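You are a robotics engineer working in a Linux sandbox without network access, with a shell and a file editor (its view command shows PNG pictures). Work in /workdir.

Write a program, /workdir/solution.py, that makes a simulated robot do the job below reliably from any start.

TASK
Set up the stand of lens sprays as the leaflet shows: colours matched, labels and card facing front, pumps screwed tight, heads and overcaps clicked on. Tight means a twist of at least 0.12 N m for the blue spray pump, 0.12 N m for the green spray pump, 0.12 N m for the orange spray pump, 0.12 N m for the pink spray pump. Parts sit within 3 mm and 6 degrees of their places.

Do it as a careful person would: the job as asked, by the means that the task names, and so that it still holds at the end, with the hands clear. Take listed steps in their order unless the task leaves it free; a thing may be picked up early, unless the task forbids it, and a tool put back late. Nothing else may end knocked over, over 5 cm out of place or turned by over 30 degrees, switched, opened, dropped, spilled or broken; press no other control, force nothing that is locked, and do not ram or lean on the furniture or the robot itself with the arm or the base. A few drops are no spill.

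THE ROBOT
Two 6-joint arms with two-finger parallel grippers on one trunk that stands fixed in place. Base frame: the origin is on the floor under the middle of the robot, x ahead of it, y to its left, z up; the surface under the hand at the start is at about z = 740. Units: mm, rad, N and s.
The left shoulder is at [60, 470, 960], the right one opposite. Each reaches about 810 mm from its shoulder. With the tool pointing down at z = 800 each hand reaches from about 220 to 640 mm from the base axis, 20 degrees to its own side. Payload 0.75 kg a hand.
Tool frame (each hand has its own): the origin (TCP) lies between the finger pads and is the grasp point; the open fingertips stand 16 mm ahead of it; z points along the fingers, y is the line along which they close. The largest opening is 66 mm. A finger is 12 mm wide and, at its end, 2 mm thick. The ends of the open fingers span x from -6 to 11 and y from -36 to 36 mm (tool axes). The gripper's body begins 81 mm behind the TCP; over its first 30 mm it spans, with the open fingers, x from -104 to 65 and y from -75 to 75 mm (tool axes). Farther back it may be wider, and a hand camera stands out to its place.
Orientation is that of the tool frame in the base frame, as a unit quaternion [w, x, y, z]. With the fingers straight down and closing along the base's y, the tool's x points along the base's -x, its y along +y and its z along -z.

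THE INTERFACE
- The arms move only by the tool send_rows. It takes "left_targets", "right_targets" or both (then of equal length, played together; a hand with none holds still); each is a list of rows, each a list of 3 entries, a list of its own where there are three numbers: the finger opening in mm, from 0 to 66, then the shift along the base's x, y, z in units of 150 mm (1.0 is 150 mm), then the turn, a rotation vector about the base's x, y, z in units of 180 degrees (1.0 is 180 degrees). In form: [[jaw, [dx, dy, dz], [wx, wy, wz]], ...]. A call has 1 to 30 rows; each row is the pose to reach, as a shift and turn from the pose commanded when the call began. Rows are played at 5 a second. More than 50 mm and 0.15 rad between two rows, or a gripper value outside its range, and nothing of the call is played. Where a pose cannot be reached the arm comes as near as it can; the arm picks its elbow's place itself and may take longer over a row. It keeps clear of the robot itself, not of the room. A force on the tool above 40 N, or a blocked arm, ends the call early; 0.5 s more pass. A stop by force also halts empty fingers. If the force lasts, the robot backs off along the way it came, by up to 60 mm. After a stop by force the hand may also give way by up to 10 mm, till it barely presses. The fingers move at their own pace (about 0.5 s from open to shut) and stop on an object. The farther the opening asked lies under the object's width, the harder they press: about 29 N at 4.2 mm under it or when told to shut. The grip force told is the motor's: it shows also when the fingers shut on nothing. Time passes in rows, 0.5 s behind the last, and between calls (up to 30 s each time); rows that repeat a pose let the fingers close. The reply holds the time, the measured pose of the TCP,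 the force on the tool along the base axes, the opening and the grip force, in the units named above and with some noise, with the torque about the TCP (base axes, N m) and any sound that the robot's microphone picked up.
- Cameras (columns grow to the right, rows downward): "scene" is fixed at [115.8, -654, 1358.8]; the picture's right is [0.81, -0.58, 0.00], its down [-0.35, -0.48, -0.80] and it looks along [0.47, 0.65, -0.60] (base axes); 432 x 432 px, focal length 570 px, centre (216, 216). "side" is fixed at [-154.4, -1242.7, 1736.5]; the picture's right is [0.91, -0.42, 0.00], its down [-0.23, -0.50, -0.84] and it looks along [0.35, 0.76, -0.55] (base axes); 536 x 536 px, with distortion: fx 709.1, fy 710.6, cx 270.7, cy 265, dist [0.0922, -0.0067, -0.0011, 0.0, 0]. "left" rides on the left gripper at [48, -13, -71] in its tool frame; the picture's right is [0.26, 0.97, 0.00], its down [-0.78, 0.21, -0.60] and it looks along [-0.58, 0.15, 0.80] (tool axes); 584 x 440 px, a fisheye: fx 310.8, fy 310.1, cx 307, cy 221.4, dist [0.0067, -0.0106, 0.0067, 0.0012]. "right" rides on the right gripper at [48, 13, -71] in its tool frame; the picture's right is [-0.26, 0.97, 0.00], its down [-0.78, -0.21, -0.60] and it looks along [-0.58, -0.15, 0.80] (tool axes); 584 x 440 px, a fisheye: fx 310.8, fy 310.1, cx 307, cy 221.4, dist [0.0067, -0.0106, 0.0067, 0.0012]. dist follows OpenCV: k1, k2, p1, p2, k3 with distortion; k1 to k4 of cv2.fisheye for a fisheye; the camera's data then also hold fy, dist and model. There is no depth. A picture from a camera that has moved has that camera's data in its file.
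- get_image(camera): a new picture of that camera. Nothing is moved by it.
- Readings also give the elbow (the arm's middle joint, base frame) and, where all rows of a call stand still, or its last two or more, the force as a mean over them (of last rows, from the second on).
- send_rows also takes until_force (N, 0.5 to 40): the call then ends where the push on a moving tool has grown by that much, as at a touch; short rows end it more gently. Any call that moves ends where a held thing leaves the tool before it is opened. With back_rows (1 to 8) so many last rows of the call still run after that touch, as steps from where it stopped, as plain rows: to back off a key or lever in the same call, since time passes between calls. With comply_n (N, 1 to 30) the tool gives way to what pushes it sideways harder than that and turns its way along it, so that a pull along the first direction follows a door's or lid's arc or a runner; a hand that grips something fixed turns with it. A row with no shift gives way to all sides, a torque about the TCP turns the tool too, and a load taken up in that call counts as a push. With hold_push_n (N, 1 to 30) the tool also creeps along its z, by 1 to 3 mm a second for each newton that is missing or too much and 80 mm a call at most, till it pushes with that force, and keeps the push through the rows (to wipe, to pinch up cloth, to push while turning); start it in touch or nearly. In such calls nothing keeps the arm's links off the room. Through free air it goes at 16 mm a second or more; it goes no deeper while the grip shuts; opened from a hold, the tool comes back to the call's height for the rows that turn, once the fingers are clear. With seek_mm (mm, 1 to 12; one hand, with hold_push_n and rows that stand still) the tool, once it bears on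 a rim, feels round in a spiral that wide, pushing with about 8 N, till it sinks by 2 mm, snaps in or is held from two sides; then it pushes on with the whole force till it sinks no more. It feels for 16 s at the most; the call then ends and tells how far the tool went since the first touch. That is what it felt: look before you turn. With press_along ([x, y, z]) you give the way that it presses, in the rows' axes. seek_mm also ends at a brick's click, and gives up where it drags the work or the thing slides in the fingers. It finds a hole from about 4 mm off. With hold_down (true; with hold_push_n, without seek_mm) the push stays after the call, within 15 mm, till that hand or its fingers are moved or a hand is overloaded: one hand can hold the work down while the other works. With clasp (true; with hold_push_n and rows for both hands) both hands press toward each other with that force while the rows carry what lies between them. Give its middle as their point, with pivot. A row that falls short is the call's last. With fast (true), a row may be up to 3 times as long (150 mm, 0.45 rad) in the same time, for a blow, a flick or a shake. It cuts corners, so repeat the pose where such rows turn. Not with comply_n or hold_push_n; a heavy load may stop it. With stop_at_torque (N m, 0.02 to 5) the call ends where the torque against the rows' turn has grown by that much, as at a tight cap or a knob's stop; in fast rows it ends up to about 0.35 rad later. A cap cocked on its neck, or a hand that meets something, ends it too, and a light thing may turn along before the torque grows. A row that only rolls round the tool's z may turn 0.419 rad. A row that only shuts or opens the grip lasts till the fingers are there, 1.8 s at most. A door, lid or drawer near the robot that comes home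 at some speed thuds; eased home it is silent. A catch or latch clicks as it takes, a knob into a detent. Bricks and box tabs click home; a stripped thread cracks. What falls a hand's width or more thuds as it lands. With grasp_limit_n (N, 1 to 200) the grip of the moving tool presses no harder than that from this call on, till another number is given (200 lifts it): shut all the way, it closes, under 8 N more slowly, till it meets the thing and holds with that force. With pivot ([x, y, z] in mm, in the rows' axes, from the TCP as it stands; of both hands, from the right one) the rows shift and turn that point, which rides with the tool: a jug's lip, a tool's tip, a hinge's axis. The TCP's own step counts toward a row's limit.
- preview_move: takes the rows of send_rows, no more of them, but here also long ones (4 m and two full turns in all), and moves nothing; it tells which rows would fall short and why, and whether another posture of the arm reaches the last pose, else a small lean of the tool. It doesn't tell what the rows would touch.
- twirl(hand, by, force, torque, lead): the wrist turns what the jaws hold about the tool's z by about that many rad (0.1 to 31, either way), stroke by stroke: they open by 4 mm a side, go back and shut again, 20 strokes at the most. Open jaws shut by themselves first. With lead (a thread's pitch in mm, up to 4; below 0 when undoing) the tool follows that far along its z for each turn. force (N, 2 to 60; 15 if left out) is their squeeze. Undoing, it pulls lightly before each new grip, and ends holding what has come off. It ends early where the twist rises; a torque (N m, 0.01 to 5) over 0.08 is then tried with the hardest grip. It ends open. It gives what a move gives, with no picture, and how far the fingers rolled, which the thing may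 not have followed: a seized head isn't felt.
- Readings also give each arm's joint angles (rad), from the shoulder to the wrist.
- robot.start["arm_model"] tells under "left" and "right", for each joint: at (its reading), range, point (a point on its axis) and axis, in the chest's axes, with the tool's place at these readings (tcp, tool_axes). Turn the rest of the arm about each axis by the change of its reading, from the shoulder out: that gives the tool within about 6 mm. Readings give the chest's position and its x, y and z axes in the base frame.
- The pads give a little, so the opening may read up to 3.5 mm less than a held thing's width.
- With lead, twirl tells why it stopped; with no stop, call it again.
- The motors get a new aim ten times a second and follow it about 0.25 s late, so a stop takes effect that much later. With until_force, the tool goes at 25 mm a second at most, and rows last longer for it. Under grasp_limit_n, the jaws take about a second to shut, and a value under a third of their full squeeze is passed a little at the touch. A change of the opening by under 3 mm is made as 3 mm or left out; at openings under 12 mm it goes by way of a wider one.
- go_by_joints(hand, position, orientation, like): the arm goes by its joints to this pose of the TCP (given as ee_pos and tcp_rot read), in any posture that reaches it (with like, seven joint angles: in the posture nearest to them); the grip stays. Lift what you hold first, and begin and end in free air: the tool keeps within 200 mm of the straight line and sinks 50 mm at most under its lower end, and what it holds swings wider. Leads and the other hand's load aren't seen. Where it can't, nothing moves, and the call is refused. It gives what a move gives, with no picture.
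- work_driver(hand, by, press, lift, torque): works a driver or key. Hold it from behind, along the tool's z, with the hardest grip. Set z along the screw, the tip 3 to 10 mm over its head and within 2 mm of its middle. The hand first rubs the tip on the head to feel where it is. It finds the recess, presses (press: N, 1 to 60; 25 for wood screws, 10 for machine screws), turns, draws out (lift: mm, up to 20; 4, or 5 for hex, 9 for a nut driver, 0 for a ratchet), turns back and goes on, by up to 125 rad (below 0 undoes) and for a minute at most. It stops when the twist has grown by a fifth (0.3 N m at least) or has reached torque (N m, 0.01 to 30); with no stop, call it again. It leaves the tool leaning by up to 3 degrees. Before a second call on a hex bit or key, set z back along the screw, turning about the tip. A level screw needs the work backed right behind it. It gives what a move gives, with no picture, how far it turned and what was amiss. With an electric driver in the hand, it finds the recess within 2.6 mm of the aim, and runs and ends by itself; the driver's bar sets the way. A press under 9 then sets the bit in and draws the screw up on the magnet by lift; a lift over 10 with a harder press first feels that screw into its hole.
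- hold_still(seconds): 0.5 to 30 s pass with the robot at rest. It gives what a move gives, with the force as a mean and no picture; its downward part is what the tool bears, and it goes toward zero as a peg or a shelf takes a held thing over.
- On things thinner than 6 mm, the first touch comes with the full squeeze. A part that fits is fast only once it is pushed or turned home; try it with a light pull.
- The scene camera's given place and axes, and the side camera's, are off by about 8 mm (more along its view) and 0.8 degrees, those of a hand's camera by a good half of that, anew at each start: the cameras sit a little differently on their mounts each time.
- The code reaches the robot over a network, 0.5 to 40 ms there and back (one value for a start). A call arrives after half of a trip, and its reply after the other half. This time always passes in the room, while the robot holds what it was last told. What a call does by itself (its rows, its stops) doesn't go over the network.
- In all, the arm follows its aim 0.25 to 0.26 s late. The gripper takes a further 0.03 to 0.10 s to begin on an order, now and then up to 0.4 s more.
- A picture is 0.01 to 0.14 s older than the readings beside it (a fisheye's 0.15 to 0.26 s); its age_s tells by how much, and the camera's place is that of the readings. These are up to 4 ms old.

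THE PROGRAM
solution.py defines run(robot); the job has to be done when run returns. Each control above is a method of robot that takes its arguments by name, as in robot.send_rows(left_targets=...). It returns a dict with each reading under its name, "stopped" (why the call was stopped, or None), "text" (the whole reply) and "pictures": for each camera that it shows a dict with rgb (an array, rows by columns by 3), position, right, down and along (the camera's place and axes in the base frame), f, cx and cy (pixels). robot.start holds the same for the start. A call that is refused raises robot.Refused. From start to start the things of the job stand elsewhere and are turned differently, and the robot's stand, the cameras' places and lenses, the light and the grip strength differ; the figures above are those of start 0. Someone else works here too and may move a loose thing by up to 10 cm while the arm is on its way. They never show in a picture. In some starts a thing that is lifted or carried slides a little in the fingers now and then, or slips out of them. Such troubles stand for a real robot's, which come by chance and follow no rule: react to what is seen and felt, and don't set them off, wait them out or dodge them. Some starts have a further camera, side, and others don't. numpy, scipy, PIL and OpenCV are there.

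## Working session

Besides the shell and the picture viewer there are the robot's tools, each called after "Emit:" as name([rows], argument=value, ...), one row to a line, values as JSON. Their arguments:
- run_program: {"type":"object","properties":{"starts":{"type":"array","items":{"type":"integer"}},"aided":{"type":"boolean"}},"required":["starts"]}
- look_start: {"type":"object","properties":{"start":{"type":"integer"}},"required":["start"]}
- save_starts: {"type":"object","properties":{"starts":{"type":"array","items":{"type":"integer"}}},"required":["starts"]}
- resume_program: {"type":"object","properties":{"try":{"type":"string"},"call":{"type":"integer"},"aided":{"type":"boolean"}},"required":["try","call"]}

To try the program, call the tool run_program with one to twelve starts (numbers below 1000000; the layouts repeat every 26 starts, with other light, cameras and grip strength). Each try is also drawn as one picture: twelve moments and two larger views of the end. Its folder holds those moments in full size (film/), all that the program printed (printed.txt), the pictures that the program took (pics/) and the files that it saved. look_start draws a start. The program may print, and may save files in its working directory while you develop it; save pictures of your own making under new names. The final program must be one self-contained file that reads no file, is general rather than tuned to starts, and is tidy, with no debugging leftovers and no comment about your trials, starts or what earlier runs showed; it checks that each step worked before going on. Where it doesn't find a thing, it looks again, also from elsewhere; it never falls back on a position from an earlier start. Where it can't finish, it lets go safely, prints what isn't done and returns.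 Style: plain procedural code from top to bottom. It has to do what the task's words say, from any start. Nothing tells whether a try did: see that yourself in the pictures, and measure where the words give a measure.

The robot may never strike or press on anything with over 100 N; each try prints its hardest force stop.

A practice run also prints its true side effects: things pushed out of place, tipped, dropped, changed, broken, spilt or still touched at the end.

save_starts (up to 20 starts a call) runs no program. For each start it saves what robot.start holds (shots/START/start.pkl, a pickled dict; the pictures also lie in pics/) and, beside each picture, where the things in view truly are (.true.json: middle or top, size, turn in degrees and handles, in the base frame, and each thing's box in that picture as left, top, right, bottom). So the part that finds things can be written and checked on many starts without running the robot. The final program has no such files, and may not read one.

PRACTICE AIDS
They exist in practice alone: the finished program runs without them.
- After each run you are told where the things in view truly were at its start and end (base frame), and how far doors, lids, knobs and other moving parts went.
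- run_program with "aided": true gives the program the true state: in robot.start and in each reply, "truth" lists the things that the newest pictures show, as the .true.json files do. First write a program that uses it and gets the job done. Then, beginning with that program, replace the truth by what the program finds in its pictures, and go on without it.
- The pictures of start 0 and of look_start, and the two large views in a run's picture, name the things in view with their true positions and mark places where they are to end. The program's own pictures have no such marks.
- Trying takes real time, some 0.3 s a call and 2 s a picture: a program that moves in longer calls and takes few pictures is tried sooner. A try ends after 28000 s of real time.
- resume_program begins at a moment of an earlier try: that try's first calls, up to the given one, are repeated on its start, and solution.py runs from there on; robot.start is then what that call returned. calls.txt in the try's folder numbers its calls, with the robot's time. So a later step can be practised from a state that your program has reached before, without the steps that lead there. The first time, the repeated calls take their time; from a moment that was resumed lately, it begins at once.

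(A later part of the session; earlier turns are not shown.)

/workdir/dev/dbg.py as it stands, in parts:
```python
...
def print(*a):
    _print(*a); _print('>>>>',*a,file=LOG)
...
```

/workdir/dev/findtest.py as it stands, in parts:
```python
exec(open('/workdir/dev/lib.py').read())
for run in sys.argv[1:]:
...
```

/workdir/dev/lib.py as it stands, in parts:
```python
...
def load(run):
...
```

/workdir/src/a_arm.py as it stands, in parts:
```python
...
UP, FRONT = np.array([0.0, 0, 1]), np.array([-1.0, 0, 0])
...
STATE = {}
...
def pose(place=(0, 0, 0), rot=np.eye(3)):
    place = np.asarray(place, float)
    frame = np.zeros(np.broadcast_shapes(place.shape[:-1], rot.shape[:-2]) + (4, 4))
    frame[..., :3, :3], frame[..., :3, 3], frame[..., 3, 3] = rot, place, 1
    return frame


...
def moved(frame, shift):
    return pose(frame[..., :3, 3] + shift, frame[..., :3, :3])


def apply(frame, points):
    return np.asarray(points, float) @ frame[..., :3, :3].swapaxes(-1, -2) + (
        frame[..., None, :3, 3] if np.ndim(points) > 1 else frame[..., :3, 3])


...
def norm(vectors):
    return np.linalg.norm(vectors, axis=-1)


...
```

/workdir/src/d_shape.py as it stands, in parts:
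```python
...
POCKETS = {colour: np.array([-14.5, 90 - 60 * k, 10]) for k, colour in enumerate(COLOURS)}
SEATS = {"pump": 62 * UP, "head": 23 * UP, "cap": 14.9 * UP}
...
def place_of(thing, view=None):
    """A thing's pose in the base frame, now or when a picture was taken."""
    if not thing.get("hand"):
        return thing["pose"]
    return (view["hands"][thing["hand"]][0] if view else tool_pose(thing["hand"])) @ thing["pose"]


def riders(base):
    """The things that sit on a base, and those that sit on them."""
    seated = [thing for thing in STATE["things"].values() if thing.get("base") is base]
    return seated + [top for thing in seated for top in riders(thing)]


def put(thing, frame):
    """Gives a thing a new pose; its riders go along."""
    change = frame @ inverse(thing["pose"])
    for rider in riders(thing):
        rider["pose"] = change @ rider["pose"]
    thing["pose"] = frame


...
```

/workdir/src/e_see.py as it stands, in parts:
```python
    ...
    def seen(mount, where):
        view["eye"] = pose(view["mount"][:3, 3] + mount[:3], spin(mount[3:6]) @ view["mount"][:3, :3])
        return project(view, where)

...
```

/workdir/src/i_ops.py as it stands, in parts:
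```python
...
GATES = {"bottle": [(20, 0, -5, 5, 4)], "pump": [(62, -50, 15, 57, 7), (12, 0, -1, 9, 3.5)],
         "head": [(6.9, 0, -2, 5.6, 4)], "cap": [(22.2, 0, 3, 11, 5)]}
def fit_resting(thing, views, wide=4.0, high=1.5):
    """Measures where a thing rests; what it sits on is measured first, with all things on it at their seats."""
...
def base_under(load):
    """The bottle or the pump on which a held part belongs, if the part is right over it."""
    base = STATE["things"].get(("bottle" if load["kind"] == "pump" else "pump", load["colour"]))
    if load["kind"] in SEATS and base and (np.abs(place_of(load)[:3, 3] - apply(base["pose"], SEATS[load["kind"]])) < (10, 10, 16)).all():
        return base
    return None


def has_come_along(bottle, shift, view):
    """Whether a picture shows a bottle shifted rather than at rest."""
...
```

```bash
cd /workdir && sed -i 's/< (10, 10, 16))/< (10, 10, 24))/' src/i_ops.py && cat > /tmp/al.py <<'E'
exec(open('/workdir/dev/lib.py').read())
import copy
R=[]
def note(*a):
    if a[0]=='ALONG': R.append(a[1])
for run in sys.argv[1:]:
    V,tr=load(run); seen=set()
    for i,v in enumerate(V[:-2]):
        th=v['things']; ld=[t for t in th.values() if t.get('hand')==v['hand']]
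        if not ld or ld[0]['kind'] not in SEATS: continue
        t=ld[0]; b=th.get(('bottle' if t['kind']=='pump' else 'pump',t['colour']))
        d=place_of(t,v)[:3,3]-apply(b['pose'],SEATS[t['kind']])
        if norm(d[:2])>5 or not GATES[t['kind']][-1][0]+6<d[2]<GATES[t['kind']][-1][0]+18: continue
        tz=[x['centre'][2] for x in v['truth'] or [] if x['name'].startswith(t['colour']+' atom')]
        key=(t['kind'],t['colour'],bool(tz and tz[0]>799))
        if key in seen: continue
        seen.add(key)
        STATE['things']=th; bot=th['bottle',t['colour']]
        has_come_along(bot,10*UP,v); a=R[-1]
        put(bot,moved(bot['pose'],-10*UP)); has_come_along(bot,10*UP,v)
        print(run[9:],i+1,*key,tz,'rest',a,'as if lifted',R[-1]); v.pop('rgb')
E
(python3 /tmp/al.py 023_start{1,3,5} >/tmp/a1.txt & python3 /tmp/al.py 023_start{8,11,14} > /tmp/a2.txt; wait); cat /tmp/a1.txt /tmp/a2.txt
```

```text
1 273 head blue False [796.0] rest [0.26 0.46] as if lifted [0.46 0.18]
1 302 head green False [796.0] rest [0.11 0.48] as if lifted [0.48 0.1 ]
1 320 head orange False [796.0] rest [0.15 0.46] as if lifted [0.46 0.11]
1 334 head pink False [796.0] rest [0.13 0.43] as if lifted [0.43 0.11]
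1 360 cap blue False [796.0] rest [0.2  0.17] as if lifted [0.17 0.14]
1 378 cap green False [796.0] rest [0.15 0.44] as if lifted [0.44 0.16]
1 413 cap green True [834.0] rest [0.1  0.09] as if lifted [0.09 0.08]
3 269 head blue False [796.0] rest [0.25 0.59] as if lifted [0.59 0.21]
3 285 head green False [796.0] rest [0.12 0.43] as if lifted [0.43 0.11]
3 305 head orange False [796.0] rest [0.18 0.49] as if lifted [0.49 0.13]
3 317 head orange True [821.0] rest [0.04 0.04] as if lifted [0.04 0.03]
3 344 head pink False [796.0] rest [0.2 0.4] as if lifted [0.4  0.11]
3 422 cap blue False [796.0] rest [0.13 0.41] as if lifted [0.41 0.1 ]
3 444 cap green False [796.0] rest [0.13 0.51] as if lifted [0.51 0.14]
3 458 cap pink False [796.0] rest [0.17 0.4 ] as if lifted [0.4  0.17]
5 256 head blue False [796.0] rest [0.15 0.48] as if lifted [0.48 0.14]
5 272 head green False [796.0] rest [0.16 0.43] as if lifted [0.43 0.13]
5 290 head orange False [796.0] rest [0.16 0.53] as if lifted [0.53 0.13]
5 310 head pink False [796.0] rest [0.21 0.47] as if lifted [0.47 0.16]
5 326 cap blue False [796.0] rest [0.17 0.48] as if lifted [0.48 0.15]
5 352 cap green False [796.0] rest [0.23 0.55] as if lifted [0.55 0.36]
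5 368 cap orange False [796.0] rest [0.19 0.43] as if lifted [0.43 0.17]
5 415 cap pink False [796.0] rest [0.37 0.43] as if lifted [0.43 0.06]
8 232 head blue False [796.0] rest [0.24 0.53] as if lifted [0.53 0.19]
8 258 head green False [796.0] rest [0.18 0.52] as if lifted [0.52 0.16]
8 276 head orange False [796.0] rest [0.23 0.53] as if lifted [0.53 0.18]
8 302 head pink False [796.0] rest [0.21 0.56] as if lifted [0.56 0.21]
8 317 cap blue False [796.0] rest [0.13 0.46] as if lifted [0.46 0.11]
8 345 cap green False [796.0] rest [0.43 0.45] as if lifted [0.45 0.24]
8 363 cap orange False [796.0] rest [0.18 0.43] as if lifted [0.43 0.15]
8 381 cap pink False [796.0] rest [0.22 0.49] as if lifted [0.49 0.2 ]
11 148 pump blue True [818.0] rest [0.19 0.13] as if lifted [0.13 0.1 ]
11 290 head blue False [796.0] rest [0.56 0.21] as if lifted [0.21 0.18]
11 316 head green False [796.0] rest [0.2  0.54] as if lifted [0.54 0.18]
11 336 head orange False [796.0] rest [0.12 0.4 ] as if lifted [0.4  0.13]
11 352 head pink False [796.0] rest [0.1  0.09] as if lifted [0.09 0.08]
11 389 cap blue False [796.0] rest [0.15 0.46] as if lifted [0.46 0.16]
11 405 cap green False [796.0] rest [0.13 0.42] as if lifted [0.42 0.12]
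11 421 cap orange False [796.0] rest [0.2  0.43] as if lifted [0.43 0.17]
11 444 cap pink False [796.0] rest [0.12 0.42] as if lifted [0.42 0.14]
14 294 head blue False [796.0] rest [0.19 0.5 ] as if lifted [0.5  0.14]
14 310 head green False [796.0] rest [0.13 0.5 ] as if lifted [0.5  0.13]
14 354 head orange False [796.0] rest [0.17 0.53] as if lifted [0.53 0.15]
14 370 head pink False [796.0] rest [0.18 0.54] as if lifted [0.54 0.13]
14 385 cap blue False [796.0] rest [0.13 0.54] as if lifted [0.54 0.12]
14 409 cap green False [796.0] rest [0.15 0.47] as if lifted [0.47 0.12]
14 425 cap orange False [796.0] rest [0.17 0.47] as if lifted [0.47 0.16]
14 501 cap pink False [796.0] rest [0.33 0.32] as if lifted [0.32 0.31]
```

```bash
cd /workdir && cat > /tmp/dr.py <<'E'
exec(open('/workdir/dev/lib.py').read())
import copy,re
L=[]
def note(*a): L.append(a)
for run in sys.argv[1:]:
    V,tr=load(run); want={}
    for l in open(f'runs/{run}/log.txt'):
        m=re.match(r'\s*(\d+) rest fit (\w+) (bottle|pump) (\S+)',l)
        if m: want[int(m[1])]=((m[3],m[2]),float(m[4]))
    stand=None; out=[]
    for n,(key,q0) in sorted(want.items()):
        v=V[n-1]; th=v['things']; t=th.get(key)
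        if not t or not t.get('base'): continue
        ld=[x for x in th.values() if x.get('hand')]
        if ld and ld[0]['hand']!=v['hand']: continue
        if any(x['name'].endswith('bottle') and x['centre'][2]>799 for x in v['truth'] or []): continue
        STATE['things']=th; S=th['stand',None]; old=S['pose'].copy()
        if stand is not None: S['pose']=stand
        for r in riders(S):
            r['seat']=pose(POCKETS[r['colour']] if r['kind']=='bottle' else SEATS[r['kind']]+(r['kind']=='pump')*max(6-2*r.get('turns',0),0)*UP)
        q=fit_resting(t,[v],1,1); stand=S['pose']; v.pop('rgb')
        out.append((n,q0,q))
        if q<0.25 or q0<0.15 or len(out)%25==0: print(run[9:],n,*key,'was',q0,'now',round(q,2),'stand q',round(L[-3 if key[0]=='pump' else -2][2],2),stand[:3,3]-th['mat',None]['pose'][:3,3],'old',old[:3,3]-th['mat',None]['pose'][:3,3],flush=True)
    o=np.array(out); print(run,len(o),o[:,1:].mean(0),(o[:,1:]<0.15).sum(0))
E
(python3 /tmp/dr.py 023_start11 >/tmp/a1.txt & python3 /tmp/dr.py 023_start2 > /tmp/a2.txt; wait); cat /tmp/a1.txt /tmp/a2.txt
```

```text
11 136 bottle blue was 0.0 now 0.0 stand q 0.0 [ 1.56 -2.56 -1.36] old [ 1.73 -2.27 -2.6 ]
11 173 bottle blue was 0.48 now 0.47 stand q 0.45 [ 1.09 -2.06 -0.67] old [-0.13 -3.21 -1.03]
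11 214 bottle orange was 0.35 now 0.34 stand q 0.48 [ 2.62 -1.56 -1.25] old [ 2.12 -2.59  0.11]
11 254 bottle pink was 0.55 now 0.53 stand q 0.5 [ 0.49 -1.2   0.1 ] old [ 2.31 -1.24 -1.61]
11 288 pump blue was 0.11 now 0.38 stand q 0.45 [ 1.4  -1.52 -0.66] old [ 2.52  3.79 -4.59]
11 290 pump blue was 0.12 now 0.51 stand q 0.49 [ 1.88 -1.49 -0.33] old [ 5.27  1.29 -7.42]
11 300 pump blue was 0.3 now 0.31 stand q 0.42 [ 2.58 -2.11 -1.12] old [ 4.42 -0.63 -2.49]
11 350 pump pink was 0.12 now 0.34 stand q 0.44 [ 3.3  -1.72 -0.54] old [ 5.92 -1.16 -2.37]
11 352 pump pink was 0.09 now 0.36 stand q 0.41 [ 3.36 -1.57 -0.74] old [ 5.66 -2.45 -1.16]
11 354 pump pink was 0.1 now 0.3 stand q 0.4 [ 2.99 -1.58 -0.54] old [ 6.5  -0.86 -1.48]
11 356 pump pink was 0.08 now 0.43 stand q 0.39 [ 3.37 -1.45 -0.8 ] old [ 5.83 -1.43 -1.16]
11 366 pump pink was 0.1 now 0.32 stand q 0.41 [ 3.01 -1.51 -0.47] old [ 6.77 -1.   -1.85]
11 368 pump pink was 0.12 now 0.39 stand q 0.45 [ 5.22 -1.3   0.63] old [ 4.58 -2.36 -0.4 ]
11 372 pump pink was 0.09 now 0.41 stand q 0.39 [ 4.9  -1.18 -0.29] old [ 2.93 -5.08 -2.62]
11 378 pump pink was 0.32 now 0.29 stand q 0.29 [ 0.73 -3.09 -1.14] old [ 7.18 -2.54 -3.98]
11 382 pump pink was 0.13 now 0.34 stand q 0.31 [ 1.27 -3.1  -0.69] old [ 7.08 -3.07 -2.23]
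11 393 pump blue was 0.18 now 0.19 stand q 0.34 [ 3.71 -2.89 -1.18] old [ 4.17  0.57 -3.15]
11 395 pump blue was 0.19 now 0.18 stand q 0.34 [ 3.43 -3.   -1.22] old [ 6.55 -1.37 -2.66]
11 409 pump green was 0.24 now 0.24 stand q 0.32 [ 3.64 -3.51 -1.23] old [ 6.73 -1.19 -2.6 ]
11 425 pump orange was 0.25 now 0.25 stand q 0.3 [ 3.73 -1.58 -0.8 ] old [ 8.72 -2.12 -3.43]
11 429 pump orange was 0.24 now 0.24 stand q 0.28 [ 3.94 -2.13 -0.55] old [ 7.8  -1.88 -3.16]
11 448 pump pink was 0.36 now 0.22 stand q 0.29 [ 4.1  -1.35  1.08] old [ 7.05  0.3  -3.03]
11 450 pump pink was 0.28 now 0.21 stand q 0.25 [ 4.46 -1.41  1.  ] old [ 7.66 -1.38 -1.9 ]
11 452 pump pink was 0.43 now 0.25 stand q 0.25 [ 4.44 -1.59  1.17] old [ 7.72 -1.29 -1.98]
11 454 pump pink was 0.27 now 0.17 stand q 0.3 [ 3.18 -2.9   1.89] old [ 7.72 -1.46 -1.78]
11 456 pump pink was 0.16 now 0.09 stand q 0.27 [ 4.1  -1.75  1.49] old [ 6.15 -2.67 -1.65]
11 462 pump pink was 0.1 now 0.1 stand q 0.26 [ 2.74 -2.2   1.21] old [ 3.18 -2.2  -0.71]
11 464 pump pink was 0.08 now 0.08 stand q 0.27 [ 2.94 -2.25  1.32] old [ 6.77 -3.92 -2.11]
11 465 pump pink was 0.08 now 0.1 stand q 0.42 [ 3.11 -3.41  0.14] old [ 5.42 -2.89 -0.6 ]
11 467 pump pink was 0.07 now 0.06 stand q 0.4 [ 2.54 -7.27  0.94] old [ 2.97 -3.27  0.51]
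11 471 pump pink was 0.09 now 0.08 stand q 0.31 [ 3.1  -2.52 -0.14] old [ 2.51 -3.49  0.37]
11 473 pump pink was 0.07 now 0.08 stand q 0.27 [ 2.84 -2.49  0.05] old [ 6.26 -2.92 -1.89]
11 474 pump pink was 0.07 now 0.07 stand q 0.29 [ 2.89 -2.48 -0.61] old [ 6.6  -2.96 -2.13]
11 476 pump pink was 0.07 now 0.07 stand q 0.28 [ 3.03 -2.39  0.1 ] old [ 5.84 -3.35 -2.66]
11 480 pump pink was 0.08 now 0.06 stand q 0.3 [ 3.17 -2.52 -1.15] old [ 3.5  -2.68 -1.  ]
11 482 pump pink was 0.1 now 0.06 stand q 0.27 [ 2.79 -2.35  0.13] old [ 5.92 -3.47 -2.87]
11 483 pump pink was 0.07 now 0.05 stand q 0.3 [ 3.18 -2.77 -0.93] old [ 7.87 -2.58 -4.22]
11 485 pump pink was 0.09 now 0.07 stand q 0.26 [ 2.78 -2.54  0.14] old [ 7.54 -3.56 -4.99]
11 489 pump pink was 0.11 now 0.1 stand q 0.42 [ 2.3  -3.3  -0.08] old [ 2.87 -3.64 -0.57]
11 491 pump pink was 0.09 now 0.06 stand q 0.34 [ 2.56 -7.03  1.26] old [ 2.16 -3.32  0.34]
023_start11 168 [0.38 0.39] [25 16]
2 117 bottle blue was 0.38 now 0.39 stand q 0.4 [ 3.37 -2.25 -1.02] old [ 2.98 -2.85 -1.45]
2 156 pump green was 0.47 now 0.47 stand q 0.52 [ 1.95 -3.79  0.85] old [ 3.47 -2.19 -0.69]
2 199 bottle pink was 0.56 now 0.54 stand q 0.5 [ 2.45 -5.91  0.18] old [ 2.58 -5.79  0.27]
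2 249 pump green was 0.29 now 0.25 stand q 0.42 [ 2.75 -4.19 -0.86] old [ 4.65 -3.39 -1.87]
2 259 pump green was 0.25 now 0.25 stand q 0.39 [ 3.02 -3.9  -0.38] old [ 6.08 -3.48 -2.84]
2 279 pump orange was 0.14 now 0.4 stand q 0.46 [ 3.35 -3.92 -0.82] old [ 6.98 -1.88 -3.15]
2 330 pump pink was 0.35 now 0.17 stand q 0.09 [ 4.44 -0.3  -0.54] old [17.72  4.01  0.39]
2 332 pump pink was 0.39 now 0.14 stand q 0.08 [5.09 3.   0.65] old [21.7   6.12 -4.62]
2 334 pump pink was 0.39 now 0.15 stand q 0.09 [ 3.5   4.49 -0.9 ] old [21.1   5.95 -4.11]
2 336 pump pink was 0.32 now 0.11 stand q 0.09 [ 3.31  4.73 -1.81] old [19.43  6.66 -5.13]
2 338 pump pink was 0.3 now 0.12 stand q 0.11 [ 3.08  4.75 -1.41] old [21.68  6.35 -4.81]
2 341 pump pink was 0.35 now 0.13 stand q 0.13 [4.77 5.54 2.58] old [21.54  6.28 -4.43]
2 410 pump blue was 0.52 now 0.1 stand q 0.1 [5.38 3.62 2.82] old [16.94  3.17  1.22]
2 412 pump blue was 0.55 now 0.08 stand q 0.09 [6.44 3.59 1.23] old [15.79  3.65  1.51]
2 414 pump blue was 0.56 now 0.08 stand q 0.08 [6.41 4.02 0.79] old [16.48  4.76  0.46]
2 416 pump blue was 0.54 now 0.09 stand q 0.09 [5.22 3.59 1.8 ] old [16.61  4.98 -0.33]
2 418 pump blue was 0.47 now 0.13 stand q 0.11 [ 4.08  4.31 -0.55] old [16.2   4.9  -0.24]
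2 420 pump blue was 0.4 now 0.11 stand q 0.11 [ 2.24  4.88 -0.43] old [15.83  6.16 -0.75]
2 422 pump blue was 0.44 now 0.11 stand q 0.12 [ 1.82  5.31 -0.64] old [15.3   6.5  -0.36]
2 424 pump blue was 0.44 now 0.08 stand q 0.09 [ 1.86  4.49 -0.33] old [14.81  6.35 -0.41]
2 426 pump blue was 0.44 now 0.08 stand q 0.09 [ 1.78  4.43 -0.53] old [16.09  6.23 -0.63]
2 428 pump blue was 0.35 now 0.1 stand q 0.08 [ 2.87  2.37 -0.81] old [16.1   6.1  -0.95]
2 430 pump blue was 0.17 now 0.12 stand q 0.12 [ 4.86  0.91 -0.61] old [16.66  6.13 -1.07]
2 432 pump blue was 0.38 now 0.15 stand q 0.1 [ 4.56 -0.86  1.13] old [17.63  5.17  0.49]
2 434 pump blue was 0.25 now 0.24 stand q 0.16 [8.55 1.65 0.64] old [18.74  5.63 -1.04]
2 436 pump blue was 0.15 now 0.12 stand q 0.18 [8.88 2.47 1.9 ] old [18.35  6.78 -2.9 ]
2 452 pump blue was 0.2 now 0.2 stand q 0.3 [15.19  4.2  -0.23] old [19.98  5.25 -3.88]
2 454 pump blue was 0.16 now 0.17 stand q 0.3 [15.33  3.75 -0.49] old [20.7   6.75 -3.89]
2 456 pump blue was 0.17 now 0.16 stand q 0.3 [15.34  3.47 -0.74] old [21.64  6.56 -4.56]
2 464 pump blue was 0.37 now 0.34 stand q 0.3 [12.99  4.62  1.05] old [19.98  5.92 -3.27]
2 466 pump blue was 0.16 now 0.14 stand q 0.21 [12.71  3.21  1.03] old [19.07  7.22 -2.88]
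2 468 pump blue was 0.18 now 0.16 stand q 0.27 [15.78  4.   -0.6 ] old [22.06  6.74 -4.65]
2 470 pump blue was 0.18 now 0.16 stand q 0.26 [16.34  4.28 -0.99] old [21.95  6.71 -4.67]
2 472 pump blue was 0.2 now 0.17 stand q 0.3 [16.54  4.23 -0.63] old [22.61  7.03 -5.13]
2 476 pump blue was 0.15 now 0.16 stand q 0.27 [15.44  3.68  0.17] old [22.98  6.63 -5.89]
2 488 pump blue was 0.17 now 0.19 stand q 0.25 [15.27  4.34 -0.07] old [18.32  6.54 -3.4 ]
2 494 pump blue was 0.21 now 0.16 stand q 0.3 [15.73  4.43 -0.28] old [18.42  5.7  -4.48]
2 496 pump blue was 0.21 now 0.21 stand q 0.33 [15.43  4.31 -0.35] old [21.22  6.46 -4.52]
2 498 pump blue was 0.21 now 0.22 stand q 0.33 [15.74  4.19 -0.47] old [21.15  6.38 -4.67]
2 500 pump blue was 0.21 now 0.23 stand q 0.34 [16.    4.15 -0.33] old [22.17  6.46 -4.95]
023_start2 167 [0.44 0.4 ] [ 1 18]
```

```bash
cd /workdir && wc -l src/*.py && cat mk.sh && cat dev/stop.py dev/j.py && cat dev/findtest.py && cat dev/plantest.py
```

```text
   139 src/a_arm.py
   219 src/b_move.py
   169 src/c_cam.py
   140 src/d_shape.py
   151 src/e_see.py
   153 src/f_plan.py
   148 src/g_grasp.py
   315 src/h_find.py
   410 src/i_ops.py
   313 src/j_job.py
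    58 src/k_run.py
  2215 total
#!/bin/bash
cd /workdir; cat src/[a-y]_*.py dev/dbg.py dev/common.py "$@" > solution.py; python3 -m py_compile solution.py
STOP=None; MOST=14
def ONLY(parts): return COLOURS

def run(robot):
  try:
    if 'SAVED' in globals():
        restore(robot); job(robot,STATE['parts'],STATE['done'])
    else: job(robot)
  except Enough: print("enough")
  finally: dump()
exec(open('/workdir/dev/lib.py').read())
for run in sys.argv[1:]:
    V,tr=load(run); V=V[:22]; T=from_truth(tr); t0=time.time()
    find_kit(V); th=STATE['things']
    print('==',run,th['stand',None]['pose'][:3,3]-T['stand',None]['pose'][:3,3],flush=True)
    info={}
    for kind in ('pump','bottle','cap','head'):
        for c in COLOURS:
            find(dict(kind=kind,colour=c),V); info[kind,c]=STATE['dbg']
    for k,d in info.items():
        t=th.get(k)
        if not t: print('  MISSING',k,d,k in T and middle_of(T[k]).round()); continue
        STATE['dbg']=(9,0); doubt=orient(t,V); od=STATE['dbg']
        fit(t,best_views(t,V),[2,2,1.5,0,0,0.1*has_heading(t)],4)
        e=middle_of(t)-middle_of(T[k]) if k in T else np.zeros(3)
        ax=2 if k[0] in('cap','pump') or not is_upright(t) else 0
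        a=np.arccos(np.clip(t['pose'][:3,ax]@T[k]['pose'][:3,ax],-1,1))/DEG if k in T else 0
        if norm(e)>13 or (a>6 and doubt is None) or d[0][1]<.28 or d[0][2]<.66: print('  ',*k,e,round(a),'DOUBT' if doubt is not None else '',np.array(od),d[0])
    
exec(open('/workdir/dev/lib.py').read()); exec(open('/workdir/dev/fake.py').read())
import json
def world(n):
    S=pickle.load(open(f'shots/{n}/start.pkl','rb')); take_over(Fake(S)); tr={}
    for f in glob.glob(f'shots/{n}/pics/*.true.json'):
        for t in json.load(open(f))['things']: tr[t['name']]=t
    STATE['things']=from_truth(tr.values()); return STATE['things']
def seat(col): return STATE['things']['stand',None]['pose']@pose((-14,90-60*COLOURS.index(col),10))
if __name__=='__main__':
  for n in map(int,sys.argv[1:]):
    th=world(n); print('==',n,th['card',None]['pose'][:2,3])
    todo=[c for c in COLOURS if ('bottle',c) in th]; todo.sort(key=lambda c:th['bottle',c]['pose'][0,3]>th['card',None]['pose'][0,3])
    for c in todo:
        t=th['bottle',c]; t0=time.time(); p=plan_move(t,[seat(c)],way_stations(t)); hid=t['pose'][0,3]>th['card',None]['pose'][0,3]
        if p is None and hid:
            card=th.pop(('card',None)); p=plan_move(t,[seat(c)],way_stations(t)); th['card',None]=card; print(' NEEDS CARD AWAY',end='')
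        if hid or p is None or len(STATE['dbg'][0])>2 or max(x[2] for l in STATE['dbg'][0] for x in l[2])>6: print(' ',c,t['pose'][:2,3].round(),p and str(STATE['dbg']).replace('np.float64','').replace('np.int64',''),round(time.time()-t0,1))
        t['pose']=seat(c)
    p=plan_move(th['card',None],[th['stand',None]['pose']@pose((30,0,10))]); print('  card',p and (p['grasp'][:3,3].round(),str(STATE['dbg']).replace('np.float64','').replace('np.int64','')))
```

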